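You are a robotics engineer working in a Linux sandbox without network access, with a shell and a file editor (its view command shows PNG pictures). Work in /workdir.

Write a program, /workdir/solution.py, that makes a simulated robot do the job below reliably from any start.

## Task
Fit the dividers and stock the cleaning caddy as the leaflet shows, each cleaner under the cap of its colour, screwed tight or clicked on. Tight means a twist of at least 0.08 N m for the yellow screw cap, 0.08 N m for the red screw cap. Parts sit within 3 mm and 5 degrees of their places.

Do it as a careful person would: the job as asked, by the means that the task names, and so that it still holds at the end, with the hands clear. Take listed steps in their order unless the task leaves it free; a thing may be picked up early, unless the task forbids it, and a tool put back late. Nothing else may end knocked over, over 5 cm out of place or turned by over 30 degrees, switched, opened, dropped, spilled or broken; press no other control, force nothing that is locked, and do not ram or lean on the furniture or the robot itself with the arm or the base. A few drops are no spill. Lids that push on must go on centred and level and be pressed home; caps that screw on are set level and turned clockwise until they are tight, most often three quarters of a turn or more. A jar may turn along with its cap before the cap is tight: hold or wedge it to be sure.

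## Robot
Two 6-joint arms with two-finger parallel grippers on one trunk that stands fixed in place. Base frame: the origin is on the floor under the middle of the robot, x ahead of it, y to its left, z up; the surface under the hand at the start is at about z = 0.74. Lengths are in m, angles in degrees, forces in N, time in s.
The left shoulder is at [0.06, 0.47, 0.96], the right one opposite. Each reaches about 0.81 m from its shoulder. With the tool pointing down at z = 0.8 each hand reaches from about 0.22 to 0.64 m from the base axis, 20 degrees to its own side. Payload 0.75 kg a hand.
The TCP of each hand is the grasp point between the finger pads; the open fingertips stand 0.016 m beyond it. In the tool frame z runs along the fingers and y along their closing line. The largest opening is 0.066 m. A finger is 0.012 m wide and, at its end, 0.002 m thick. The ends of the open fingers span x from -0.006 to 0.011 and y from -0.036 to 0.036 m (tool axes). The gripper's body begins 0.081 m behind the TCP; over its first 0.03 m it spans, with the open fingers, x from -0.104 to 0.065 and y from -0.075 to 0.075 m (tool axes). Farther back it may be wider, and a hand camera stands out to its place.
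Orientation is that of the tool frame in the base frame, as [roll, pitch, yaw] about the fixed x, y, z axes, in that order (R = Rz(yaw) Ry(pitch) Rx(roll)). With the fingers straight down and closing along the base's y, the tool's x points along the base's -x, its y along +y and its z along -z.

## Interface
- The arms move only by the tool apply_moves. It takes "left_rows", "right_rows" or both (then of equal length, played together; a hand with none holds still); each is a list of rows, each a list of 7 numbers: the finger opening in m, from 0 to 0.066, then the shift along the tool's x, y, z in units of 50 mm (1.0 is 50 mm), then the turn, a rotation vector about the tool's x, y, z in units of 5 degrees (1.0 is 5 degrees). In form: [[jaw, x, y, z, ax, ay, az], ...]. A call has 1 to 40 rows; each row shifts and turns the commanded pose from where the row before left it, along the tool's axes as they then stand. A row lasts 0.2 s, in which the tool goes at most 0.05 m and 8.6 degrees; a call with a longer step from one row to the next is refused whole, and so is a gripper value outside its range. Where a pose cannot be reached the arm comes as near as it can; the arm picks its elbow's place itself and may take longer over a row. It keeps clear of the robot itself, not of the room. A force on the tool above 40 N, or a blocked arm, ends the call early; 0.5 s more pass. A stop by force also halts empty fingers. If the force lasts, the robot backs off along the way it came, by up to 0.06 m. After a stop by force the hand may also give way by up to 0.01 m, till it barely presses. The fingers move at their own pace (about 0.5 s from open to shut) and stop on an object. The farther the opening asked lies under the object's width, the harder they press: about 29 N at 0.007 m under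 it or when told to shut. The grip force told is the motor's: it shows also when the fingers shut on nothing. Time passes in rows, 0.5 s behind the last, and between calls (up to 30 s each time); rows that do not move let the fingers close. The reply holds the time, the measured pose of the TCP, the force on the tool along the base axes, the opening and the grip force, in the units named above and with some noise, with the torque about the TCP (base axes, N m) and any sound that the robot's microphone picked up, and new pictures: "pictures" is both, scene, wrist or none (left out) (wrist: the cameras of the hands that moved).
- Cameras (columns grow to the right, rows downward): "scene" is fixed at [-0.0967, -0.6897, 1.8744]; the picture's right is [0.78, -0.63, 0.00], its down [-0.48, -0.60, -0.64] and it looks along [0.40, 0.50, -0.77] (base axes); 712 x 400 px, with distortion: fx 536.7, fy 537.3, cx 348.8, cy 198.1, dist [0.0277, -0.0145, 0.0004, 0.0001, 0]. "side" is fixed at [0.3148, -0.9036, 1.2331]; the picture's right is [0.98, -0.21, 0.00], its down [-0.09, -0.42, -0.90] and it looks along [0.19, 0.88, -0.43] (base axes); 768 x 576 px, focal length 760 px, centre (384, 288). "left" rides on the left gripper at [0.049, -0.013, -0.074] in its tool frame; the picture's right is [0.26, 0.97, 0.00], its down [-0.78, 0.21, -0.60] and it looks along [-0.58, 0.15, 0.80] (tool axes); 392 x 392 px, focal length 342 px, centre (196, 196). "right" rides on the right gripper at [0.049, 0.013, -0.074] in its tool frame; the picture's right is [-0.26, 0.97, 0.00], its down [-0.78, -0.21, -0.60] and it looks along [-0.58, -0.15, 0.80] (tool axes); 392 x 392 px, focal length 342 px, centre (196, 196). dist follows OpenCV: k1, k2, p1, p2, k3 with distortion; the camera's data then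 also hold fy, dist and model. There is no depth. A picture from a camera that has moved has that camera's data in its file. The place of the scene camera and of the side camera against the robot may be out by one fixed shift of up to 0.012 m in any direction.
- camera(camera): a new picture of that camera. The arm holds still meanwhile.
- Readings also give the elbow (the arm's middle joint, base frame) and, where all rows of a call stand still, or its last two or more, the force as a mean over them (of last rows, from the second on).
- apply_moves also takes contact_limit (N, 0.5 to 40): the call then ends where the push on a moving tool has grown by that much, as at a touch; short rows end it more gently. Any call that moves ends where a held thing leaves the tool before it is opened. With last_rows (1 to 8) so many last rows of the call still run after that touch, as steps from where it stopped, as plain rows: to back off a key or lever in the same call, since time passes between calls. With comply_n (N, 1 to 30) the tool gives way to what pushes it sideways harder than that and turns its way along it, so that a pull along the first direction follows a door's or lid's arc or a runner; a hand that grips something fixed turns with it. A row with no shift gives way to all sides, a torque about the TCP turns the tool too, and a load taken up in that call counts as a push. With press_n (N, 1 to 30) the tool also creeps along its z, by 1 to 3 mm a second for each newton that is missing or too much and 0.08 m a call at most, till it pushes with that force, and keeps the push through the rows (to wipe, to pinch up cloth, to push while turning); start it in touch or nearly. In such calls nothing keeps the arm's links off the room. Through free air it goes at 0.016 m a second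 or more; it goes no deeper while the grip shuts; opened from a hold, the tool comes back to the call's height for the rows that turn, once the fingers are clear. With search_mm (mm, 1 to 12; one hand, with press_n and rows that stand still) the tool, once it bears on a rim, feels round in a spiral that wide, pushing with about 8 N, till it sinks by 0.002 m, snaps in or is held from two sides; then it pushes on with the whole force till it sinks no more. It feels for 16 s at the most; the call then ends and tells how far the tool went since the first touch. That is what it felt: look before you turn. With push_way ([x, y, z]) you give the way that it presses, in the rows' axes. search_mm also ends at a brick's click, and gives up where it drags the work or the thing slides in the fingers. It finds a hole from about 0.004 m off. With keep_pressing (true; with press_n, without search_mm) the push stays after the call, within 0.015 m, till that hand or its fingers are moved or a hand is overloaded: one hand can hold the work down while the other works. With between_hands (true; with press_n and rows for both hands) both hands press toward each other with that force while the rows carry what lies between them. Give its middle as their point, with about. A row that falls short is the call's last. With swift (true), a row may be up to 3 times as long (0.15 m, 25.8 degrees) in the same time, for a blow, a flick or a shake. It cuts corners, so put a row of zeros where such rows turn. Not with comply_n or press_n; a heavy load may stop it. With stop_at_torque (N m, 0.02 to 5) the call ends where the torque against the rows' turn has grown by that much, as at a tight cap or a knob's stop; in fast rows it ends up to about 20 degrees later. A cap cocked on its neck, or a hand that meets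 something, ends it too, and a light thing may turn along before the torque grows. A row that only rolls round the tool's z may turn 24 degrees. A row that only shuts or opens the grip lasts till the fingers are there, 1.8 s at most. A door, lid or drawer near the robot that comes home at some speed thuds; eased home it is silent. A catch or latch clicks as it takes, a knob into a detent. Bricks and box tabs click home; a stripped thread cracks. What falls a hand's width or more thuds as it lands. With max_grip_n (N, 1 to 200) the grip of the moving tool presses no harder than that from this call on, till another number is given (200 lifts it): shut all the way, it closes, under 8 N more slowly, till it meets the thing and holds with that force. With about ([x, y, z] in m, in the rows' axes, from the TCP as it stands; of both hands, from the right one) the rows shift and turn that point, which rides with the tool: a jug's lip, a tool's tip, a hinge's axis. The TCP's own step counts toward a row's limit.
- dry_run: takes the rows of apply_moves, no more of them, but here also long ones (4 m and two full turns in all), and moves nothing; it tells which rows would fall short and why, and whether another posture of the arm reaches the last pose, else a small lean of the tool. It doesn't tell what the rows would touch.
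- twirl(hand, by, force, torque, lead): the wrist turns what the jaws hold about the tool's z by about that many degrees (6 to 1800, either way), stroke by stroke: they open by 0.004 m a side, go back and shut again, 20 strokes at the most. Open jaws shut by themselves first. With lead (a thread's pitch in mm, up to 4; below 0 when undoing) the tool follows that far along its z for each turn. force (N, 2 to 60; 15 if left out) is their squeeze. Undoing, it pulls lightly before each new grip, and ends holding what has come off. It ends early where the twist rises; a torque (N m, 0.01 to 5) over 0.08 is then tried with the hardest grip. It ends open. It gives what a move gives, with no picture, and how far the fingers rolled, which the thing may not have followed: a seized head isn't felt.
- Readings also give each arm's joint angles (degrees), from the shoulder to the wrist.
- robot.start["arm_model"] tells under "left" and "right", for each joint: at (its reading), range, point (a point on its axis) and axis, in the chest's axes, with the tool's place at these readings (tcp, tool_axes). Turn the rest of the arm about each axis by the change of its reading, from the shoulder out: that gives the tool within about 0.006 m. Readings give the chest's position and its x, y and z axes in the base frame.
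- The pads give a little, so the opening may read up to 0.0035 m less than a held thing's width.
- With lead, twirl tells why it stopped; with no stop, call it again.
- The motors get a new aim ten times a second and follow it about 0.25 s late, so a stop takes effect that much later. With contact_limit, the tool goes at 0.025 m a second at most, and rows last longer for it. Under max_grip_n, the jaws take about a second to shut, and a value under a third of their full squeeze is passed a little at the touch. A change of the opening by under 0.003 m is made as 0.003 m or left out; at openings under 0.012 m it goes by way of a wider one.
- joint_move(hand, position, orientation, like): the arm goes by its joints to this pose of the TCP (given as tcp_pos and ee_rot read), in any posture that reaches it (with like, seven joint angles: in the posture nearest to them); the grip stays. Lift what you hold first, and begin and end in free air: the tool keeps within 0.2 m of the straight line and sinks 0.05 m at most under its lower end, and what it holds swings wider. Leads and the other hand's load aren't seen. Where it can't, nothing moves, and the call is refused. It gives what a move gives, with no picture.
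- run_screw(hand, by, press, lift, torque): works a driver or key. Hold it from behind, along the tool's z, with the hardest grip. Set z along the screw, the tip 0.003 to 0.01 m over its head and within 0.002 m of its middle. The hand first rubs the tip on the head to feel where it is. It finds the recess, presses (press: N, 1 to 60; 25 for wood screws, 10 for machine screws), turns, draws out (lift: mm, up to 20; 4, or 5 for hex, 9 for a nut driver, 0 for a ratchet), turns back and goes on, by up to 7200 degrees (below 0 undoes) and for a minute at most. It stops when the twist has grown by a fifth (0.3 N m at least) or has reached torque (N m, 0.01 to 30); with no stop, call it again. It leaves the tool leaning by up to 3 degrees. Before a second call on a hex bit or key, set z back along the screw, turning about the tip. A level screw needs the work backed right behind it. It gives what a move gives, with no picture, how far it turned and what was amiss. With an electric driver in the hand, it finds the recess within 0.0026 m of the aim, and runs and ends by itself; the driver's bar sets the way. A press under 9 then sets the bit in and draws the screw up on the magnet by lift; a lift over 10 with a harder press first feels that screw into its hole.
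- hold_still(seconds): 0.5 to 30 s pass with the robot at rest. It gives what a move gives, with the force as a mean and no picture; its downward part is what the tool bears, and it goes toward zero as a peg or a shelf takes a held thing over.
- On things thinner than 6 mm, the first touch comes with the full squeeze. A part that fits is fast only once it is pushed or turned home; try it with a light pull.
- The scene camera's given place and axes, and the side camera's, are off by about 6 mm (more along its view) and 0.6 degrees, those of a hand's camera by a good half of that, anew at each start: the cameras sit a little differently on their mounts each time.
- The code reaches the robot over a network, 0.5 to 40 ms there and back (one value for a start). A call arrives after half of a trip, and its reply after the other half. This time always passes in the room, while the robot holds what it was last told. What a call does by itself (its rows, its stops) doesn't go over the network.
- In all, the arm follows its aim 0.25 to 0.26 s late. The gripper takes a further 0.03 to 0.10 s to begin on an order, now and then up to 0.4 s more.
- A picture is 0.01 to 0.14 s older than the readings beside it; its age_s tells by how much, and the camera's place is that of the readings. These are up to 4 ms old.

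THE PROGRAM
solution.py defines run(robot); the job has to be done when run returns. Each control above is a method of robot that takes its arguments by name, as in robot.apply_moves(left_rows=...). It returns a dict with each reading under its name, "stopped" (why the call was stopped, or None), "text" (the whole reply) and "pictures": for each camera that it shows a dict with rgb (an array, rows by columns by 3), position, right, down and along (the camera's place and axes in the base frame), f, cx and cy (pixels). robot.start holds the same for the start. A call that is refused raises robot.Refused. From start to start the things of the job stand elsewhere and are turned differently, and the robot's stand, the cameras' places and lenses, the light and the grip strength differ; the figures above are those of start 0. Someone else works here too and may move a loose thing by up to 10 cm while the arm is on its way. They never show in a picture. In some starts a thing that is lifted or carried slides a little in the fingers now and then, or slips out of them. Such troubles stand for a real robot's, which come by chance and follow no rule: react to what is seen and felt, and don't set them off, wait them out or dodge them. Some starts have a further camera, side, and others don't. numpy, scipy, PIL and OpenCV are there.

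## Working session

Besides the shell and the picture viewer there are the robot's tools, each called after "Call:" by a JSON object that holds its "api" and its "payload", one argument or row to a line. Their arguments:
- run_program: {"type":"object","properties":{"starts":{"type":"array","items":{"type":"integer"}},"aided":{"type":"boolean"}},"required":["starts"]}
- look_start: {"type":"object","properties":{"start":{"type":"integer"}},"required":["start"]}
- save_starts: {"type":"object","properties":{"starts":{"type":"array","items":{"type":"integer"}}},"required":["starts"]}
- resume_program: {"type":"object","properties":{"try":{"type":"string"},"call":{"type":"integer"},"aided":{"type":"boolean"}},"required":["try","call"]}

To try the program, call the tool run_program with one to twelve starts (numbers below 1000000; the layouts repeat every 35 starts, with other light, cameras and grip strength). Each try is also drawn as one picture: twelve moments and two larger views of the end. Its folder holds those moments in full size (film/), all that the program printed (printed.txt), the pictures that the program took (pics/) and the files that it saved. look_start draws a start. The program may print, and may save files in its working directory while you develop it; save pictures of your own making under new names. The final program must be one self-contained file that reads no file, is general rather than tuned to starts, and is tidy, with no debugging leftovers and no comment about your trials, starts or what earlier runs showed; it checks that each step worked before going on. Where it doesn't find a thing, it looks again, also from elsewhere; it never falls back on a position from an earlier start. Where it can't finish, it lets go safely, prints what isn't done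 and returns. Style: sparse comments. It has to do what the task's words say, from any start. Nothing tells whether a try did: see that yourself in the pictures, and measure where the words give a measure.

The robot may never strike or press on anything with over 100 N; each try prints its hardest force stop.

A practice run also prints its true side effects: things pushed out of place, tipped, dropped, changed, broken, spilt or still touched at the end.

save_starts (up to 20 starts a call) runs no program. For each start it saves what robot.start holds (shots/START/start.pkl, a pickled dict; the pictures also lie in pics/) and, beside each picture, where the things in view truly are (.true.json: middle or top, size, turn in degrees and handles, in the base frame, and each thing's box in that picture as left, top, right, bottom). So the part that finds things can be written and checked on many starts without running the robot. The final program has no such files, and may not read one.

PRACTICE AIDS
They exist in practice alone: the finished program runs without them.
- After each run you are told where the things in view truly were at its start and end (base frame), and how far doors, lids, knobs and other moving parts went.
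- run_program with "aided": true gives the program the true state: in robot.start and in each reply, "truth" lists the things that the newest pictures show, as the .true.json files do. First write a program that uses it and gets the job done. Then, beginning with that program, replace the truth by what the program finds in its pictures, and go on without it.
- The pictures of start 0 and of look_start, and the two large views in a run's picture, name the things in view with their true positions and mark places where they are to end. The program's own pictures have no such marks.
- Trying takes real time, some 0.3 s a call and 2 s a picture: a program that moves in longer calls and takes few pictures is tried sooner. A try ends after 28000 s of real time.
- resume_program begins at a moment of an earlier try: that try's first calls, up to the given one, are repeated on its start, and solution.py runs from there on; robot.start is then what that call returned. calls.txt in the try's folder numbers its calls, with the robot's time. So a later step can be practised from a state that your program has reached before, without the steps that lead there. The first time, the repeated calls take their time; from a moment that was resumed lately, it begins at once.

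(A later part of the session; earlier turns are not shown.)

```bash
cd /workdir && cat src/l_job.py
```

```text
BENCH = standing(0.3, 0.03, TABLE, -np.pi / 2)
ATTEMPTS = 9


class Job(Capping):
    """The leaflet's steps, each checked and tried again if need be."""

    tray_place = None

    def hand_for(self, thing):
        return self.left if thing in self.caps + self.dividers else self.right

    def at_bench(self, slack):
        off = gap(self.caddy.where(), BENCH)
        return self.caddy.parent is None and norm(off[:2]) < 0.012 * slack and abs(off[5]) < 6 * DEG * slack

    def fetch_caddy(self, caddy):
        """Bring the caddy to where both hands reach it upright, its label to the front."""
        arm, eye = self.right, self.left
        for _ in range(4):
            if self.at_bench(1):
                return
            if arm.held is None:
                turn = wrap(heading(BENCH) - heading(caddy.where()))
                places = [(200 * f, standing(*BENCH[:3, 3] + (0.05 * f, -0.1 * f, 0), heading(BENCH) - f * turn))
                          for f in (0, 0.3, 0.6, 1)]
                grip, caddy.seat = self.choose(arm, caddy, places, 0.03, 0.03)
                self.travel(eye, self.home(eye))
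                self.pick(arm, caddy, grip, 0.03)
            place, routes = caddy.seat, []
            for x, y, lift in product((0.34, 0.38, 0.3), (-0.04, -0.09, 0.02), (0.03, 0.05)):
                vias = [standing(x, y, TABLE + lift, heading(T)) for T in (caddy.where(), place)]
                path = self.route(arm, [self.holding(arm, T) for T in vias + [raised(place, lift)]], STEADY)
                if path:
                    routes.append((min(0.01, *(self.clearance(arm, arm.reached(q)) for q in path)), path))
            if not routes:
                raise Trouble("the caddy has no way to go")
            print('   caddy room',max(r[0] for r in routes))  # dbg
            self.follow({arm: max(routes, key=lambda route: route[0])[1]})
            if eye.held is None:
                self.post(arm, caddy, caddy.centre(), [self.holding(arm, place), arm.where()])
            self.look(eye, [caddy])
            self.move(arm, self.holding(arm, raised(place, 0.008)), pace=SLOW)
            self.look(eye, [caddy])
            self.move(arm, self.holding(arm, place), pace=0.005, free=False)
            self.let_go(arm, None)
            self.stand(caddy, TABLE, spread(3, 0.2, 0.1, 2))
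            self.watch(caddy)
        raise Trouble("the caddy is not at the work place")

    def bring_in_reach(self, divider):
        """Draw the tray nearer if a slanted grip would jam a divider in its clips; slide it back for the last."""
        arm, last = self.left, self.dividers[2]
        upright = [grip.tool for grip in self.grips(arm, divider) if abs(grip.tool[2, 1]) < 10 * DEG]
        for _ in range(3):
            T, beyond = divider.where(), 0
            away = T[:3, 1] * (1, 1, 0) * np.sign((T[:3, 3] - arm.shoulder) @ T[:3, 1])
            while beyond < 0.1 and all(arm.joints(frame(-beyond * away) @ T @ G, 3 * DEG) is None for G in upright):
                beyond += 0.003
            drawn = (self.tray_place - last.centre()) @ away
            if divider is not last and beyond > 0.01:
                self.slide_tray(-(0.7 * beyond + 0.008) * away)
            elif divider is last and drawn > 0.035:
                self.slide_tray((drawn - 0.02) * away)
            else:
                return

    def lead_in(self, divider):
        """Dip one end into its guide, clear of the wall, and slide it up to the wall so that the other end clears."""
        end, seat = np.sign(inv(divider.pose)[0, 3]) or 1, self.caddy.where() @ divider.seat
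        poses = [frame((end * along, 0, height), about(1, end * dip / divider.half[0]))
                 for height, along, dip in MM * np.array([(72, -3.5, 6), (58, -3.5, 6), (58, 2, 6), (47, 2.5, 3)])]
        return [self.holding(divider.parent, seat @ pose) for pose in poses]

    def fit_divider(self, divider):
        if divider.fallen and divider.parent is None:
            self.retrieve(divider)
        elif divider.origin is None:
            self.bring_in_reach(divider)
        if divider.parent in self.arms and divider.seat is None:
            self.hand_over(divider.parent)
        if not self.seated(divider):
            arm = divider.parent if divider.parent in self.arms else self.left
            self.take(arm, divider, 0.04, DIVIDER_RISE)
            self.bring(arm, DIVIDER_RISE)
            self.line_up(arm, 0.072, 1.8 * MM)
            for height, way in ((0.042, self.lead_in(divider)), (0.022, ()), (0.004, ())):
                self.move(arm, *way, self.over(arm, height), pace=0.004, free=False)
                self.caddy.loosen(spread(2 if way else 1, 0, 0, 0.7))
                divider.slide(0.25)
                self.watch(divider)
                print('   off',self.off(divider,divider.seat)/U)  # dbg
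                off = self.off(divider, divider.seat)
                if off[2] > max(height, 0.022) + 0.01 or norm(off[3:5]) > 3.5 * DEG:
                    raise Trouble(f"the {divider.name} does not go down")
            self.let_go(arm, self.caddy)
            divider.put(divider.seat, spread(1, 2.5, 1.2, 0.7), self.caddy)
            self.watch(divider)
            print('   END off',self.off(divider,divider.seat)/U)  # dbg
            if not self.seated(divider):
                raise Trouble(f"the {divider.name} is not down in its place")
        divider.put(self.seats(divider)[0][1], spread(0.4, 0.3, 0.4, 0.2), self.caddy)
        divider.fast = True

    def off_cell(self, cleaner):
        return self.off(cleaner, self.seats(cleaner)[0][1])

    def in_cell(self, cleaner):
        off = self.off_cell(cleaner)
        return cleaner.parent not in self.arms and norm(off[:2]) < 0.015 and off[2] < 0.01

    def centred(self, cleaner, within):
        off = self.off_cell(cleaner)
        print('   END off',cleaner.name,off/U)  # dbg
        return self.in_cell(cleaner) and norm(off[:2]) < within and abs(off[5]) < within / MM * 1.5 * DEG

    def stock(self, cleaner):
        arm = self.right
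        if not self.in_cell(cleaner):
            self.take(arm, cleaner, 0.03, 0.075)
            self.bring(arm, 0.075)
            cleaner.slide(0.4)
            self.watch(cleaner)
            self.bring(arm, 0.075)
            self.line_up(arm, 0.073, 3 * MM)
            for height, pace in ((0.04, 0.005), (0.007, SLOW)):
                self.move(arm, self.over(arm, height), pace=pace, free=False)
                self.caddy.loosen(spread(1, 0, 0, 0.5))
                print('   in',self.off(cleaner,cleaner.seat)/U)  # dbg
                if self.off(cleaner, cleaner.seat)[2] > height + 0.01:
                    raise Trouble(f"the {cleaner.name} does not go down")
            self.set_down(arm)
        self.centred(cleaner, MM)  # dbg
        if not self.in_cell(cleaner):
            raise Trouble(f"the {cleaner.name} is not in its cell")
        cleaner.hand_to(self.caddy)

    def centre(self, cleaner):
        """Lift a closed cleaner a little by its cap, and stand it square in the middle of its cell."""
        tries, lead = 0, np.zeros(3)
        while not self.centred(cleaner, (1.6 + 0.12 * tries) * MM):
            if tries == 4:
                raise Trouble(f"the {cleaner.name} is not in the middle of its cell")
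            if tries:  # aim off by a part of the last miss
                miss = self.off_cell(cleaner)[:3] @ self.caddy.where()[:3, :3] * (1, 1, 0)
                lead -= np.clip(0.4 * miss, -1.5 * MM, 1.5 * MM)
            self.take(self.left, cleaner, 0.007, 0.007)
            cleaner.seat = frame(lead) @ cleaner.seat
            self.bring(self.left, 0.007)
            self.set_down(self.left)
            tries += 1

    def inspect(self, caddy):
        """Measure the stocked caddy from four sides, and put right what the fingers have nudged."""
        closed = [cleaner for cleaner, cap in zip(self.cleaners, self.caps) if cap.fast]
        for k in range(4):
            self.stand(caddy, TABLE, spread(3, 0.2, 0.02, 2))
            for cleaner in closed:
                self.stand(cleaner, CADDY_FLOOR, spread(2, 0.3, 0.02, 2))
                self.fasten(self.cap_on(cleaner))
            found = set()
            for arm, turn in product(self.arms, (35, -35)):
                target = carry(caddy.where(), (0.03 * arm.side, 0, 0.08))
                self.travel(arm, self.vantage(arm, target, self.bearing(arm, target) + turn * DEG, -10 * DEG, 0.27))
                found |= {thing for thing, share in self.look(arm, [caddy, *self.caps]).items() if share > GOOD_FIT}
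            for thing in [caddy, *closed]:
                if not found & {thing, self.cap_on(thing)}:
                    raise Trouble(f"the {thing.name} is not seen where it should be")
            astray = [cleaner for cleaner in closed if not self.centred(cleaner, (1.75 + 0.15 * k) * MM)]
            if not astray:
                return
            for cleaner in astray:
                self.centre(cleaner)
        raise Trouble("not every cleaner stays in the middle of its cell")

    def after_slip(self, arm):
        """An open cleaner may still hang by its neck; any other load is taken to stand below the fingers."""
        thing = arm.held
        if thing in self.cleaners and not self.cap_on(thing) and arm.width > 5 * MM:
            slid = thing.height - 0.007 - carry(inv(thing.pose), TIP)[2]
            thing.pose, arm.gripped = thing.pose @ frame(-slid * UP), arm.width
            thing.slide(1)
            if thing.where()[2, 3] > TABLE + TRAY + 0.012:
                return
        print(f"the {thing.name} slipped out")
        arm.held, thing.fallen = None, thing in self.dividers
        thing.hand_to(None)
        self.stand(thing, TABLE if thing is self.caddy else TABLE + TRAY, spread(10, 2, 0.2, 10))

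    def come_clear(self):
        """Let go of what has slipped or was missed, and raise both hands."""
        for arm in self.arms:
            if arm.slipped():
                self.after_slip(arm)
        for arm in self.arms:
            if arm.held is None:
                self.jaws(arm, arm.width + 0.011)
            self.back_off(arm, 0.03 if arm.where()[2, 3] > 0.88 else 0.06)
            if arm.held is None:
                self.jaws(arm, OPEN)

    def free_hand(self, arm):
        (self.hand_over if arm.held.fallen else self.put_back)(arm)

    def recover(self, thing, afresh):
        """Find the thing and its host again; afresh, a held thing gets a new grip, and a divider may have fallen."""
        self.come_clear()
        if afresh:
            if thing in self.dividers and thing.parent not in self.arms:
                thing.fallen = True
                thing.hand_to(None)
            for arm in [arm for arm in self.arms if arm.held]:
                self.free_hand(arm)
            for arm in self.arms:
                self.belief.fade(arm.slots[:12], 1, ARM_ERRORS / 3)
        for lost in dict.fromkeys([self.caddy, self.host(thing), thing]):
            if not any(map(lost.rides_on, self.arms)) and not (self.cap_on(lost) if lost.parent else lost.fallen):
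                self.seek(self.hand_for(lost), lost)
        if thing is not self.caddy and not self.at_bench(4) and not any(map(self.in_cell, self.cleaners)):
            if self.right.held not in (None, self.caddy):
                self.free_hand(self.right)
            self.fetch_caddy(self.caddy)

    def attempt(self, step, thing):
        self.sides, self.failed = [], []
        for k in range(ATTEMPTS):
            try:
                if k:
                    self.recover(thing, afresh=k % 3 == 0)
                step(thing)
                return True
            except (Trouble, np.linalg.LinAlgError) as trouble:
                print(f"trouble: {trouble}")
                tr(self,thing.name.split()[0])  # dbg
        return False

    def prepare(self, _):
        self.survey()
        for thing in self.things:
            if thing.pose is None:
                self.seek(self.hand_for(thing), thing)
        self.find_label()
        self.tray_place = self.dividers[2].centre()

    def steps(self):
        """What to do, with what, how it is called, and whether the later steps depend on it."""
        yield self.prepare, self.caddy, "find the things", True
        yield self.fetch_caddy, self.caddy, "bring the caddy to the work place", True
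        for divider in self.dividers:
            yield self.fit_divider, divider, f"fit the {divider.name}", True
        for cleaner in self.cleaners:
            yield self.stock, cleaner, f"stock the {cleaner.name}", True
        for cleaner, cap in zip(self.cleaners, self.caps):
            yield self.screw_on if cap.kind == "screw cap" else self.click_on, cap, f"close the {cleaner.name}", False
            if cap.fast:
                yield self.centre, cleaner, f"centre the {cleaner.name}", False
        yield self.inspect, self.caddy, "check the stocked caddy", False

    def empty_hands(self):
        self.come_clear()
        for arm in self.arms:
            with suppress(Trouble):
                if arm.held and not arm.held.fallen:
                    self.put_back(arm)
            if arm.held:
                down = [arm.jaw, *(arm.where()[:3, :3].T @ -UP * 0.1).tolist(), 0, 0, 0]
                self.call("apply_moves", **{arm.name + "_rows": [down] * 40}, contact_limit=15)
                arm.aim = arm.read
                self.release(arm, None)
                self.back_off(arm, 0.08)

    def work(self):
        """Go through the steps and take the hands away; returns what is left undone."""
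        undone, stuck = [], False
        for step, thing, name, needed in self.steps():
            if stuck:
                undone.append(name)
            elif not self.attempt(step, thing):
                undone.append(name)
                try:
                    self.empty_hands()
                    stuck = needed
                except Trouble:
                    stuck = True
        for arm in self.arms:
            try:
                self.travel(arm, self.home(arm))
            except Trouble:
                undone.append(f"take the {arm.name} hand away")
        return undone


def run(robot):
    undone = Job(robot).work()
    print("not done: " + "; ".join(undone) if undone else "the caddy is stocked")
```

```bash
cd /workdir; cat g.sh s.sh; cat x9.py devrun.py; ls runs | tail -20
```

```text
#!/bin/bash
grep -E "^===.*False|trouble|slipped|meet|heard|stopped|UNDONE|Error|${2:-xxxx}" $(ls runs/$1*/full.txt 2>/dev/null || ls runs/$1*/printed.txt) | cut -c1-${3:-200}
#!/bin/bash
# s.sh RUN from to [width]
awk -v a=$2 -v b=$3 'match($0,/^ *\[[0-9]+\]/){s=substr($0,RSTART,RLENGTH);gsub(/[^0-9]/,"",s);n=s+0} n>=a&&n<=b' $(ls runs/$1*/full.txt 2>/dev/null || ls runs/$1*/printed.txt) | grep -v "^        miss\|joint_move" | sed 's/  */ /g' | cut -c1-${4:-170}
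# the whole job, logged to full.txt
_out=sys.stdout
def say(*a): print(*a);print(*a,file=_out)
_follow,_attempt,_centred=Job.follow,Job.attempt,Job.centred
PLAN={};DROPS=2
def truth(s):
    T={}
    for c in('scene','left','right'):
        r=s.robot.robot.camera(camera=c);s.robot.n+=1;s.robot.L.append(('camera',{},{}))
        for t in r.get('truth',()): T[(t['name'],tuple(t['centre']))]=t
    return list(T.values())
def attempt(s,step,thing):
    checkpoint(s,'%03d'%s.robot.n);ok=_attempt(s,step,thing)
    (print if ok else say)('===',step.__name__,thing.name,ok,'call',s.robot.n)
    return ok
def compare(s):
    T=truth(s);c=[t for t in T if 'caddy' in t['name'] or 'divider' in t['name']];F=standing(*np.mean([t['centre'] for t in c],0)[:2],TABLE,[t for t in c if 'caddy' in t['name']][0]['yaw']*DEG)
    for cl,(_,_,col,row) in zip(s.cleaners,STOCK):
        for t in T:
            if t['name']==cl.name and len(c)==4: print('CMP',cl.name,*(s.caddy.where()[:3,:3].T@s.off_cell(cl)[:3]/MM)[:2].round(2),*((carry(inv(F),t['centre'])[:2]-(col*CELL[0],row*CELL[1]))/MM).round(2))
Job.attempt=attempt
def run(robot):
    sys.stdout=open('full.txt','w');instrument(Job);job=Job(Logged(robot));job.rng=rng=np.random.default_rng(int(abs(robot.start['left_tcp_pos'][0])*1e4))
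    try:
        undone=job.work()
        if undone: say('UNDONE',undone)
        judge(job);compare(job)
    finally:
        dump(job);sys.stdout.close();sys.stdout=_out
        import collections
        print(dict(collections.Counter(l.strip()[9:70] for l in open('full.txt') if l.startswith('trouble'))))
import pickle,time,os,sys
from PIL import Image,ImageDraw
np.set_printoptions(suppress=True,linewidth=200,formatter={'float':lambda x:'%6.2f'%x})
U=np.repeat([MM,DEG],3)
_src=open('/workdir/lib.py').read();exec(_src[_src.index('def tname'):_src.index('class _U')])
class Logged:
    def __init__(s,robot,n=0): s.robot=robot;s.start=robot.start;s.Refused=robot.Refused;s.n=n;s.L=[('start',{},robot.start)];s.last=robot.start;s.truth={};s.note(robot.start)
    def note(s,r):
        s.last=r
    def __getattr__(s,name):
        def f(**kw):
            r=getattr(s.robot,name)(**kw);s.n+=1;s.L.append((name,kw,r));s.note(r)
            odd=[l for l in r['text'].split('\n') if l and not l.startswith(('left_','right_','chest','t:')) and 'joints allow' not in l and not(name=='camera' and 'png' in l)]
            if name!='camera':
                odd=[l for l in odd if not l.startswith(('stops so far','stopped:'))]
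                hs=[h for h in('left','right') if h+'_rows' in kw or kw.get('hand')==h]
                print(f"[{s.n}] {r['t']:.0f}s",name if name!='apply_moves' else max(len(kw.get(h+'_rows',())) for h in hs),{k:v for k,v in kw.items() if 'rows' not in k and name!='joint_move' and k!='max_grip_n'} or '',*[f"{h[0]} {r[h+'_tcp_pos']} w{r[h+'_grip_width']} g{r[h+'_grasp_force']} F{r[h+'_contact_force']}" for h in hs],r['stopped'] or '',odd or '')
            return r
        return f
def instrument(cls):
    obs,mv=cls.observe,cls.move
    def observe(s,arm,pic,things,focus):
        sh=obs(s,arm,pic,things,focus);print(f'   [{s.robot.n}] {arm.name} sees',' '.join(f"{t.name.replace(' ','_')[:10]}:{v:.2f}" for t,v in sh.items()))
        if SAVE:
            im=overlay(s,arm,pic,1.25);ImageDraw.Draw(im).text((3,3),f'{s.robot.n} {arm.name}',fill=(255,0,0));os.makedirs('ov',exist_ok=True);im.save(f'ov/{s.robot.n:03d}{arm.name[0]}.jpg',quality=90)
        return sh
    def move(s,arm,*goals,**kw):
        mv(s,arm,*goals,**kw);print('        miss',gap(goals[-1],arm.where())/U,'sag',arm.sag/DEG)
    cls.observe,cls.move=observe,move
SAVE=True
class _P(pickle.Pickler):
    def persistent_id(s,o):
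        if isinstance(o,type) and globals().get(o.__name__) is o and o.__module__==_P.__module__: return o.__name__
        if isinstance(o,Logged): return 'None'
class _U(pickle.Unpickler):
    def persistent_load(s,n): return globals().get(n)
def checkpoint(job,tag):
    _P(open(f'ck_{tag}.pkl','wb')).dump((job.robot.n,job));print('=== checkpoint',tag,'call',job.robot.n)
def restore(robot,path):
    n,job=_U(open('/workdir/runs/'+path,'rb')).load();job.robot=Logged(robot,n);return job
def dump(job):
    for k in range(0,len(job.robot.L),60): pickle.dump(job.robot.L[k:k+60],open('log_%04d.pkl'%k,'wb'))
def tr(job,*names):
    if 'truth' not in job.robot.start: return
    r=job.robot.robot.camera(camera='scene');job.robot.n+=1;job.robot.L.append(('camera',{},r))
    for t in r.get('truth',()):
        if any(n in t['name'] for n in names): print('      TRUE',*[v if k in('name','centre') else f'{k}={v}' for k,v in t.items() if k not in('box','size','handles')])

def judge(job):
    if 'truth' not in job.robot.start: return
    T={}
    for c in('scene','left','right'):
        r=job.robot.robot.camera(camera=c);job.robot.n+=1;job.robot.L.append(('camera',{},r))
        for t in r.get('truth',()): T[(t['name'],tuple(t['centre']))]=t
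    c=[t for t in T.values() if 'caddy' in t['name']][0];F=standing(*c['centre'][:2],TABLE,c['yaw']*DEG)
    print('JUDGE caddy',c['centre'],c['yaw'],'est',job.caddy.centre(),heading(job.caddy.where())/DEG)
    for t in T.values():
        p=carry(inv(F),t['centre'])/MM
        if norm(p[:2])<130 and t is not c: print('JUDGE  %-18s'%t['name'],p,'yaw',int(wrap(t['yaw']-c['yaw'],360)),'tilt',t['tilt'],'foot',round((t['foot_top_z'][0]-TABLE)/MM))
045_start5008
045_start5009
045_start5010
045_start5011
046_start4013
046_start4014
046_start4015
046_start4016
047_start4017
047_start4018
047_start4019
047_start4020
047_start4021
047_start4022
047_start4023
047_start4024
047_start4031
047_start4036
047_start4040
047_start4045
```

```bash
cd /workdir && cat src/jj_retrieve.py
```

```text
View = namedtuple("View", "pic camera rays depths votes")
MEETING = np.array([0.42, -0.03, 0.93])


def covered(view, divider, middles, axes):
    """For each of many poses of a divider, which of a view's rays meet it before anything else."""
    half = np.float32([*divider.half, divider.height / 2])[:, None]
    back = np.float32(axes).transpose(0, 2, 1)
    slope = 1 / (back @ view.rays.T + 1e-12)
    cross, slab = back @ np.float32(middles - view.camera[:3, 3])[..., None] * slope, half * np.abs(slope)
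    return (cross - slab).max(1) < np.minimum((cross + slab).min(1), view.depths)


def lowest(divider, middles, axes):
    return middles[..., 2] - np.abs(axes[..., 2, :]) @ [*divider.half, divider.height / 2]


def tipped(divider, pose, angle):
    return pose @ frame(divider.middle, about(0, angle)) @ frame(-divider.middle)


class Retrieving(Placing):
    """Getting a divider back that has slipped out and may have fallen over."""

    def view(self, arm, dividers):
        """Rays in and around a picture's teal, each with a vote on whether it meets one of these dividers."""
        pic, names = self.shoot(arm), [divider.name for divider in dividers]
        self.observe(arm, pic, [thing for thing in self.known() if thing not in dividers], [self.caddy])
        C, teal = arm.camera.where(), ramp(pic.paint["teal"], 0.15, 0.6)
        uv = np.argwhere(cv2.dilate(np.uint8(cv2.blur(teal, (5, 5)) > 0.7), np.ones((31, 31))))[:, ::-1]
        uv = np.random.default_rng(0).permutation(uv)[:3000]
        pieces = [piece for piece in self.pieces(C) if piece[0] not in names]
        which, depths = cast(pieces, pic.rays(uv))
        votes = (teal - (1 - teal) * (1 - 0.7 * pic.paint["none"]))[uv[:, 1], uv[:, 0]]
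        votes[np.array([piece[1].paint for piece in pieces] + ["none"])[which] == "teal"] = 0
        return View(pic, C, np.float32(pic.rays(uv) @ C[:3, :3].T), np.float32(depths + 4 * MM), votes)

    @staticmethod
    def carve(views, start, rounds):
        """Move the first divider freely, and the others with their tray, until they cover the teal best."""
        (divider, *racked), rng = start, np.random.default_rng(0)
        sigmas = np.r_[np.array([15, 10, 10, 5, 5]) * MM, np.array([15, 6, 6, 1.5]) * DEG]
        mean, scatter = np.zeros(9), np.eye(9)
        for _ in range(rounds):
            draws = mean + np.vstack([np.zeros(9), rng.normal(size=(160, 9))]) @ scatter.T
            steps = draws * sigmas
            middles = carry(start[divider], divider.middle + steps[:, :3])
            axes = start[divider][:3, :3] @ Rotation.from_rotvec(steps[:, 5:8]).as_matrix()
            shifts, turns = np.insert(steps[:, 3:5], 2, 0, 1), Rotation.from_rotvec(steps[:, 8:] * UP).as_matrix()
            poses = [(divider, middles, axes)] + [
                (other, carry(start[other], other.middle) + shifts, turns @ start[other][:3, :3]) for other in racked]
            scores = sum(np.any([covered(view, *pose) for pose in poses], 0) @ view.votes for view in views)
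            scores /= sum(np.maximum(view.votes, 0).sum() for view in views) + 1
            if divider.parent is None:  # it rests on something
                foot = lowest(divider, middles, axes) - TABLE
                scores -= 10 * np.maximum(0, -foot) + 2 * np.maximum(0, foot - 0.018)
            order = np.argsort(-scores)
            moves = draws[order[:24]] - mean
            mean, scatter = mean + moves.mean(0), np.linalg.cholesky(moves.T @ moves / 32 + 0.2 * scatter @ scatter.T)
        return scores[order[0]], {each: frame(p[order[0]], R[order[0]]) @ frame(-each.middle) for each, p, R in poses}

    @staticmethod
    def rough_places(views, divider, racked):
        """Where a divider was last, and where the views show teal that the other dividers do not account for."""
        yield divider.where()
        points = np.zeros((0, 2))
        for view in views:
            spare = (view.votes > 0.5) & (view.rays[:, 2] < -0.3)
            for other in racked:
                spare &= ~covered(view, other, other.centre()[None], other.pose[None, :3, :3])[0]
            drop = (TABLE + 0.025 - view.camera[2, 3]) / view.rays[spare, 2:]
            points = np.vstack([points, view.camera[:2, 3] + view.rays[spare, :2] * drop])
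        if len(points) > 50 and divider.parent is None:
            points = points[np.argsort(np.linalg.norm(points - np.median(points, 0), axis=1))[:len(points) * 9 // 10]]
            along = np.linalg.eigh(np.cov(points.T))[1][:, 1]
            yield standing(*points.mean(0), TABLE, np.arctan2(along[1], along[0]))

    def best_carving(self, views, divider, racked):
        """Try many leans, at first on few rays and with mild penalties."""
        few = [View(*view[:2], view.rays[::4], view.depths[::4], np.maximum(view.votes[::4], -0.4)) for view in views]
        starts = [{divider: tipped(divider, place, lean * DEG), **{other: other.pose for other in racked}}
                  for place in self.rough_places(views, divider, racked) for lean in range(-60, 91, 30)]
        rough = sorted((self.carve(few, start, 12) for start in starts), key=lambda found: -found[0])
        return max((self.carve(views, poses, 20) for _, poses in rough[:3]), key=lambda found: found[0])[1]

    def slot_mark(self, views, divider, pose):
        """How much a divider's slots stand out from its face, if it has this pose."""
        slots, heights = ((-34.5, 34.5), (34, 39, 44, 49)) if divider is self.dividers[0] else ((0,), (7, 12, 17, 22))
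        marks = [0.1]
        for view, x, z in product(views, slots, heights):
            Q = carry(inv(view.camera) @ pose, MM * np.array(block(x + np.arange(-10, 11), (0,), (z,))))
            uv, distance = view.pic.project(Q), np.linalg.norm(Q, axis=1)
            facing = abs(pose[:3, 1] @ view.camera[:3, :3] @ Q[10]) / distance[10]
            depths = cast(self.pieces(view.camera, divider), Q / distance[:, None])[1]
            if facing > 0.3 and (view.pic.inside(uv) & (depths > distance)).all():
                colour = sample(view.pic.colour, uv[None])[0]
                face = np.median(colour, 0)
                marks.append(np.linalg.norm(colour[5:-5] - face, axis=1).max() / (norm(face) + 10))
        print('   slot marks',np.array(marks))  # dbg
        return np.median(marks)

    def locate(self, arm, divider):
        """Work out from several sides how a divider lies or is held; its borders are lost among the other teal."""
        racked, views = [] if divider.parent else self.racked(), []
        for turn in (40, 0, -35, -70):
            target, arm.jaw = divider.centre(), OPEN
            places = self.vantages(arm, target, self.bearing(arm, target) + turn * DEG, 0, 0.29, 60)
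            self.travel(arm, self.first_clear(arm, places, [self.other(arm).where()]))
            views.append(self.view(arm, [divider, *racked]))
        for each, pose in self.best_carving(views, divider, racked).items():
            if each in racked[:1]:
                self.rack.pose = pose @ inv(each.pose) @ self.rack.pose
            holder = each.parent
            each.put(inv(arm.where()) @ pose, spread(2, 2, 1.5, 1.5), arm)
            each.hand_to(holder)
        T, middle = divider.where(), divider.centre()
        votes = np.concatenate([view.votes[covered(view, divider, middle[None], T[None, :3, :3])[0]] for view in views])
        print('   located',divider.centre()/MM,'up',T[:3,2],'along',T[:3,0],len(votes),votes.sum(),np.abs(votes).sum()); tr(self,'divider')  # dbg
        if votes.sum() < max(100, 0.6 * np.abs(votes).sum()):
            raise Trouble(f"the {divider.name} cannot be made out")
        standing_up = divider.parent is None and abs(T[2, 2]) > 0.5
        if T[2, 2] < 0 if standing_up else (self.slot_mark(views, divider, tipped(divider, T, np.pi))
                                            > self.slot_mark(views, divider, T)):
            divider.pose = tipped(divider, divider.pose, np.pi)
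            print('   flipped')  # dbg

    @staticmethod
    def edge_grips(divider):
        """Ways to pinch a lying divider from edge to edge, with the fingertips just level with it."""
        T = divider.where()
        floor = min(TABLE + TRAY, lowest(divider, divider.centre(), T[:3, :3]) - 1.5 * MM)
        spots = [end * x for end in (1, -1) for x in np.arange(divider.half[0] - 0.012, 0.04, -0.009)]
        for x, yaw, lean, roll in product(spots, (0, np.pi), range(0, 31, 6), range(-44, 45, 4)):
            edges = carry(T, [(x, 0, 0), (x, 0, divider.height)])
            R = pointing(np.arctan2(T[1, 0], T[0, 0]) + yaw, lean * DEG, roll * DEG)
            skewed, width, depth = np.abs((edges[1] - edges[0]) @ R)
            tool = frame(edges.mean(0) - R @ (TIP - UP * depth / 2), R)
            bite = min(6 * MM, carry(tool, TIP)[2] - OPEN / 2 * abs(R[2, 1]) - floor)
            if bite > 0 and depth < 0.6 * width:
                cost = 0.3 * lean + (0.3 * abs(x) + depth + 3 * skewed - 5 * bite) / MM + 30
                yield Grip(cost, inv(T) @ tool, divider.middle + (x, 0, 0), width, OPEN)

    def pick_up(self, arm, divider, grip):
        """Lift a divider by a grip that will not do for fitting it."""
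        tool = self.reach_for(arm, divider, grip)
        self.move(arm, self.leaned(arm, tool @ frame(9 * MM * UP), tool[:3, 3]), pace=0.003, free=False)
        self.jaws(arm, 0, max_grip_n=200)
        if not (arm.width > grip.width - 0.012 or MM < arm.width < 3 * MM):  # it may have flipped onto its faces
            self.failed.append(grip.tool)
            raise Trouble(f"the fingers missed the {divider.name}")
        divider.origin = divider.where()
        divider.hand_to(arm)
        arm.held, arm.gripped, divider.seat = divider, 0, None  # it may swing round and still be held
        self.move(arm, self.drawn_in(arm, raised(arm.where(), 0.06)), pace=SLOW)

    @staticmethod
    def offers(giver):
        """Poses in free air at which a hand can hold its load out to the other."""
        for x, yaw, lean, roll in product((0, -0.06), range(-180, 180, 20), (0, 20, 40, -20), range(-60, 61, 15)):
            R = pointing(yaw * DEG, lean * DEG, roll * DEG)
            T = frame(MEETING + (x, 0, -x) - R @ carry(giver.held.pose, giver.held.middle), R)
            if giver.joints(T, 8 * DEG) is not None:
                yield T

    def meeting(self, giver):
        """The giver's pose, and the taker's grip and place, for which the two hands slant the least."""
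        divider, taker, grips = giver.held, self.other(giver), []
        for grip in self.grips(taker, divider):
            points = carry(divider.pose @ grip.tool, hand_skin(grip.opening)) if abs(grip.tool[2, 1]) < DEG else ()
            if len(points) and min(solid.distance(points) for solid in finger_shapes(OPEN, False) + GRIPPER) > 0.02:
                grips += self.placings(taker, divider, grip, self.places(divider), DIVIDER_RISE, 0.01)[:1]
        options = [(grip.cost + max(tilt(T), tilt(T @ divider.pose @ grip.tool)) / DEG, T, grip, place)
                   for T in self.offers(giver) for _, grip, place in grips]
        for _, T, grip, place in sorted(options, key=lambda option: option[0]):
            tool = T @ divider.pose @ grip.tool
            hover = self.backed(divider, tool, STAND_OFF)
            if (all(taker.joints(P, 8 * DEG) is not None for P in (tool, hover))
                    and min(self.clearance(giver, T), self.clearance(taker, tool)) > 0.03
                    and self.apart(taker, hover, self.bones(giver, T)) > 0.035):
                print('   meeting',tilt(T)/DEG,tilt(tool)/DEG,grip.point/MM,giver.joints(T)/DEG,taker.joints(tool)/DEG)  # dbg
                return T, grip, place
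        raise Trouble(f"the hands cannot pass the {divider.name}")

    def hand_over(self, giver):
        """Pass a divider to the other hand, which takes it by its top."""
        divider, taker = giver.held, self.other(giver)
        self.travel(giver, min(self.offers(giver), key=lambda T: 4 * tilt(T) + norm(giver.joints(T) - giver.q)))
        self.locate(taker, divider)
        offer, grip, place = self.meeting(giver)
        self.travel(giver, offer)
        divider.loosen(spread(4, 4, 1, 1))
        self.look(taker, [divider])
        try:
            self.grasp(taker, divider, grip)
            giver.held, divider.seat = None, inv(self.caddy.where()) @ place
        finally:
            free = taker if giver.held else giver
            self.jaws(free, free.width + 0.02)
            self.move(free, self.drawn_in(free, self.backed(divider, free.where(), STAND_OFF)), pace=SLOW)
            self.jaws(free, OPEN)

    def comb(self, arm, divider):
        """Run the fingers along a standing divider, to push aside one that leans on it."""
        T = divider.where()
        end = np.sign((arm.shoulder - T[:3, 3]) @ T[:3, 0])
        R, arm.jaw = pointing(np.pi * (end > 0), 20 * DEG), 0.014
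        start, stop = (T @ gripping(0, MM * np.array([end * x, 0, 31]), R, 0, 0).tool for x in (98, 28))
        start, stop = (self.leaned(arm, tool, tool[:3, 3]) for tool in (start, stop))
        self.travel(arm, self.drawn_in(arm, raised(start, 0.06)))
        self.look(arm, [divider])
        self.move(arm, start, stop, pace=SLOW, free=False)
        self.back_off(arm, 0.06)

    def retrieve(self, divider):
        """Get a hand on a fallen divider; if its twin is easier to take, the two change roles."""
        twins = [divider] if divider is self.dividers[0] else self.loose(self.dividers[1:])
        for _ in range(4):
            self.locate(self.left, divider)
            if self.seated(divider):
                return
            flat, far = tilt(divider.where()) > 60 * DEG, norm((divider.centre() - self.left.shoulder)[:2]) > 0.61
            spare = self.tray.corners()[:, 0].min() - self.caddy.corners()[:, 0].max()
            if flat and far and spare > 0.016 and self.dividers[2] in self.racked():  # for a more upright pinch
                print('   slide',spare)  # dbg
                self.slide_tray(np.array([0.004 - min(spare, 0.035), 0, 0]))
                continue
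            for twin, arm in product(twins, self.arms):
                choice = self.easiest(arm, twin, self.grips(arm, twin), self.places(divider), 0.04, DIVIDER_RISE)
                if choice:
                    print('   direct',twin.name,arm.name,choice[0].cost,choice[0].point/MM)  # dbg
                    divider.pose, twin.pose, twin.fallen = twin.pose, divider.pose, True
                    divider.seat = inv(self.caddy.where()) @ choice[1]
                    return self.pick(arm, divider, choice[0], 0.04)
            for arm in self.arms:
                choice = self.easiest(arm, divider, self.edge_grips(divider), [], 0.02, 0)
                if choice:
                    print('   pinch',arm.name,choice[0].cost,choice[0].point/MM,choice[0].width)  # dbg
                    return self.pick_up(arm, divider, choice[0])
            if flat or not self.racked():
                break
            print('   comb')  # dbg
            self.comb(self.left, self.racked()[0])
        raise Trouble(f"no grip on the {divider.name} is in reach")
```

```bash
cd /workdir && for d in runs/047_* runs/046_*; do grep -A3 "set on" $d/full.txt | grep -E "set on|TRUE.*(yellow|red)" | sed 's/  */ /g' | cut -c1-130 | awk -v d=${d##*start} '/set on/{s=$0;next} /cap/{print d, s, "|", $2,$3,$4,$5,$6,$7,$8,$9,$10,$11,$12}' ; done | head -60; grep -h "refit" runs/047_*/full.txt | sed 's/  */ /g' | awk '{print $2,$3}' | sort | uniq -c
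```

```text
4017  set on [ -0.19 -0.70 0.05 0.06 -1.73 -0.59] | yellow screw cap [0.34, 0.101, 0.858] yaw=6.0 tilt=1 foot_top_z=[0.849, 0.868] 
4017  set on [ 1.05 1.85 -1.21 -1.14 0.78 -0.15] | red screw cap [0.265, -0.036, 0.858] yaw=8.0 tilt=1 foot_top_z=[0.849, 0.868] 
4018  set on [ 0.46 -3.92 0.06 1.16 0.29 0.50] | yellow screw cap [0.332, 0.106, 0.858] yaw=-63.0 tilt=1 foot_top_z=[0.849, 0.868] 
4018  set on [ 0.50 -1.09 0.26 -0.35 0.13 -0.68] | yellow screw cap [0.332, 0.105, 0.858] yaw=-62.0 tilt=1 foot_top_z=[0.848, 0.868] 
4018  set on [ 0.64 0.68 -1.01 -0.07 0.03 1.07] | red screw cap [0.265, -0.035, 0.858] yaw=-10.0 tilt=0 foot_top_z=[0.848, 0.867] 
4019  set on [ 0.32 -0.32 -0.38 0.10 -0.28 1.16] | yellow screw cap [0.333, 0.097, 0.858] yaw=-81.0 tilt=1 foot_top_z=[0.849, 0.868] 
4019  set on [ 0.73 1.47 6.71 -2.05 1.04 1.02] | red screw cap [0.267, -0.043, 0.863] yaw=4.0 tilt=3 foot_top_z=[0.852, 0.874] 
4019  set on [ -1.62 0.91 6.66 0.13 -1.88 -0.95] | red screw cap [0.261, -0.041, 0.866] yaw=4.0 tilt=2 foot_top_z=[0.856, 0.876] 
4019  set on [ 0.24 0.74 -0.98 0.32 -0.40 0.04] | red screw cap [0.262, -0.039, 0.858] yaw=5.0 tilt=0 foot_top_z=[0.848, 0.868] 
4020  set on [ -0.11 -0.19 -0.41 0.50 -0.14 0.98] | yellow screw cap [0.338, 0.102, 0.858] yaw=89.0 tilt=0 foot_top_z=[0.848, 0.867] 
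4020  set on [ -0.00 0.37 0.03 0.04 -0.37 -0.94] | red screw cap [0.266, -0.038, 0.858] yaw=-90.0 tilt=0 foot_top_z=[0.848, 0.868] 
4021  set on [ -0.26 -0.21 -0.95 0.34 -0.63 2.56] | yellow screw cap [0.332, 0.106, 0.858] yaw=-58.0 tilt=0 foot_top_z=[0.848, 0.867] 
4021  set on [ 0.74 -0.29 0.24 -1.34 0.13 -0.73] | red screw cap [0.264, -0.034, 0.859] yaw=5.0 tilt=2 foot_top_z=[0.849, 0.869] 
4022  set on [ -0.05 -0.21 -0.73 0.12 0.42 0.03] | yellow screw cap [0.331, 0.104, 0.858] yaw=-79.0 tilt=0 foot_top_z=[0.848, 0.868] 
4022  set on [ 0.55 0.27 -0.59 -0.69 0.22 0.62] | red screw cap [0.262, -0.034, 0.858] yaw=6.0 tilt=1 foot_top_z=[0.849, 0.868] 
4023  set on [ 1.49 -0.52 3.92 0.06 -0.84 0.34] | yellow screw cap [0.327, 0.1, 0.865] yaw=-44.0 tilt=2 foot_top_z=[0.855, 0.875] 
4023  set on [ 0.38 0.30 -0.52 -0.38 -0.17 -0.87] | red screw cap [0.264, -0.033, 0.858] yaw=-10.0 tilt=0 foot_top_z=[0.848, 0.868] 
4024  set on [ 1.11 -0.02 -1.37 0.72 -0.19 -1.70] | yellow screw cap [0.338, 0.119, 0.858] yaw=-79.0 tilt=0 foot_top_z=[0.848, 0.868] 
4024  set on [ 0.84 1.32 -1.40 -0.76 0.29 -0.58] | red screw cap [0.262, -0.016, 0.858] yaw=-10.0 tilt=0 foot_top_z=[0.848, 0.867] 
4031  set on [ 0.83 0.18 -0.69 0.27 1.24 0.69] | yellow screw cap [0.335, 0.093, 0.858] yaw=-59.0 tilt=0 foot_top_z=[0.848, 0.868] 
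4031  set on [ -1.63 -0.70 6.50 -0.30 -0.29 0.43] | red screw cap [0.257, -0.042, 0.865] yaw=6.0 tilt=1 foot_top_z=[0.856, 0.875] 
4031  set on [ 0.66 0.81 -1.22 -0.50 -0.18 -0.19] | red screw cap [0.259, -0.04, 0.858] yaw=5.0 tilt=0 foot_top_z=[0.848, 0.868] 
4036  set on [ 0.75 -0.04 -0.60 -0.20 -0.42 0.30] | yellow screw cap [0.336, 0.107, 0.858] yaw=-107.0 tilt=0 foot_top_z=[0.849, 0.868] 
4036  set on [ 0.41 1.12 -0.97 -0.12 0.12 -0.22] | red screw cap [0.271, -0.03, 0.858] yaw=8.0 tilt=0 foot_top_z=[0.848, 0.868] 
4040  set on [ -0.01 -0.24 -0.81 0.75 0.82 1.13] | yellow screw cap [0.328, 0.105, 0.858] yaw=116.0 tilt=0 foot_top_z=[0.848, 0.868] 
4040  set on [ 1.00 -0.10 -0.08 -0.86 0.45 -0.67] | red screw cap [0.257, -0.031, 0.859] yaw=0.0 tilt=2 foot_top_z=[0.849, 0.869] 
4045  set on [ 0.06 -0.19 -1.09 -0.23 -0.57 -0.37] | yellow screw cap [0.34, 0.094, 0.858] yaw=100.0 tilt=1 foot_top_z=[0.848, 0.868] 
4045  set on [ -0.18 -0.39 4.16 1.13 -1.70 -0.40] | red screw cap [0.267, -0.045, 0.864] yaw=6.0 tilt=8 foot_top_z=[0.851, 0.877] 
4013  set on [ 0.79 0.01 -1.11 0.20 -0.11 -0.09] | red screw cap [0.264, -0.025, 0.858] yaw=11.0 tilt=0 foot_top_z=[0.848, 0.868] 
4014  set on [ -0.02 1.58 -2.58 0.01 -0.31 -0.03] | yellow screw cap [0.335, 0.097, 0.859] yaw=44.0 tilt=3 foot_top_z=[0.848, 0.869] 
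4015  set on [ -0.37 0.56 7.73 -0.03 0.11 -0.00] | yellow screw cap [0.34, 0.095, 0.865] yaw=-81.0 tilt=180 foot_top_z=[0.856, 0.875] 
4015  set on [ -0.16 0.68 7.81 -0.30 0.09 -0.59] | yellow screw cap [0.342, 0.094, 0.865] yaw=-81.0 tilt=180 foot_top_z=[0.856, 0.875] 
4015  set on [ 0.56 0.94 7.49 -1.20 -1.48 -0.35] | yellow screw cap [0.343, 0.092, 0.865] yaw=-34.0 tilt=180 foot_top_z=[0.856, 0.875] 
4015  set on [ 1.65 -1.52 7.10 -0.24 -0.32 -0.89] | yellow screw cap [0.345, 0.088, 0.865] yaw=-36.0 tilt=180 foot_top_z=[0.856, 0.875] 
4015  set on [ -0.06 -0.86 7.65 -0.37 -0.47 -0.19] | yellow screw cap [0.344, 0.089, 0.865] yaw=-36.0 tilt=180 foot_top_z=[0.856, 0.875] 
4015  set on [ 0.30 -1.74 7.56 -0.32 -0.13 0.16] | yellow screw cap [0.344, 0.088, 0.865] yaw=-35.0 tilt=180 foot_top_z=[0.856, 0.875] 
4015  set on [ 0.27 -1.39 7.92 -0.36 -0.44 0.16] | yellow screw cap [0.345, 0.088, 0.865] yaw=-35.0 tilt=180 foot_top_z=[0.856, 0.875] 
4015  set on [ 0.26 -0.11 4.28 -0.04 -0.21 -0.06] | red screw cap [0.268, -0.045, 0.865] yaw=-67.0 tilt=2 foot_top_z=[0.854, 0.875] 
4016  set on [ 0.44 -0.51 -0.70 0.34 0.69 0.15] | yellow screw cap [0.327, 0.1, 0.858] yaw=-129.0 tilt=0 foot_top_z=[0.848, 0.868] 
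      2 blue can
      1 blue cap
      1 caddy 0.00
      1 caddy 0.26
      1 caddy 0.27
      1 caddy 0.35
      4 caddy 0.38
      1 caddy 0.39
      1 caddy 0.43
      2 caddy 0.44
      1 caddy 0.47
      1 caddy 0.48
      1 caddy 0.49
      1 caddy 0.55
      3 green cap
      2 green shaker
      3 long divider
      2 orange can
      3 orange cap
      2 purple cap
      3 red bottle
      4 red cap
      6 short divider
      2 yellow bottle
      1 yellow cap
```

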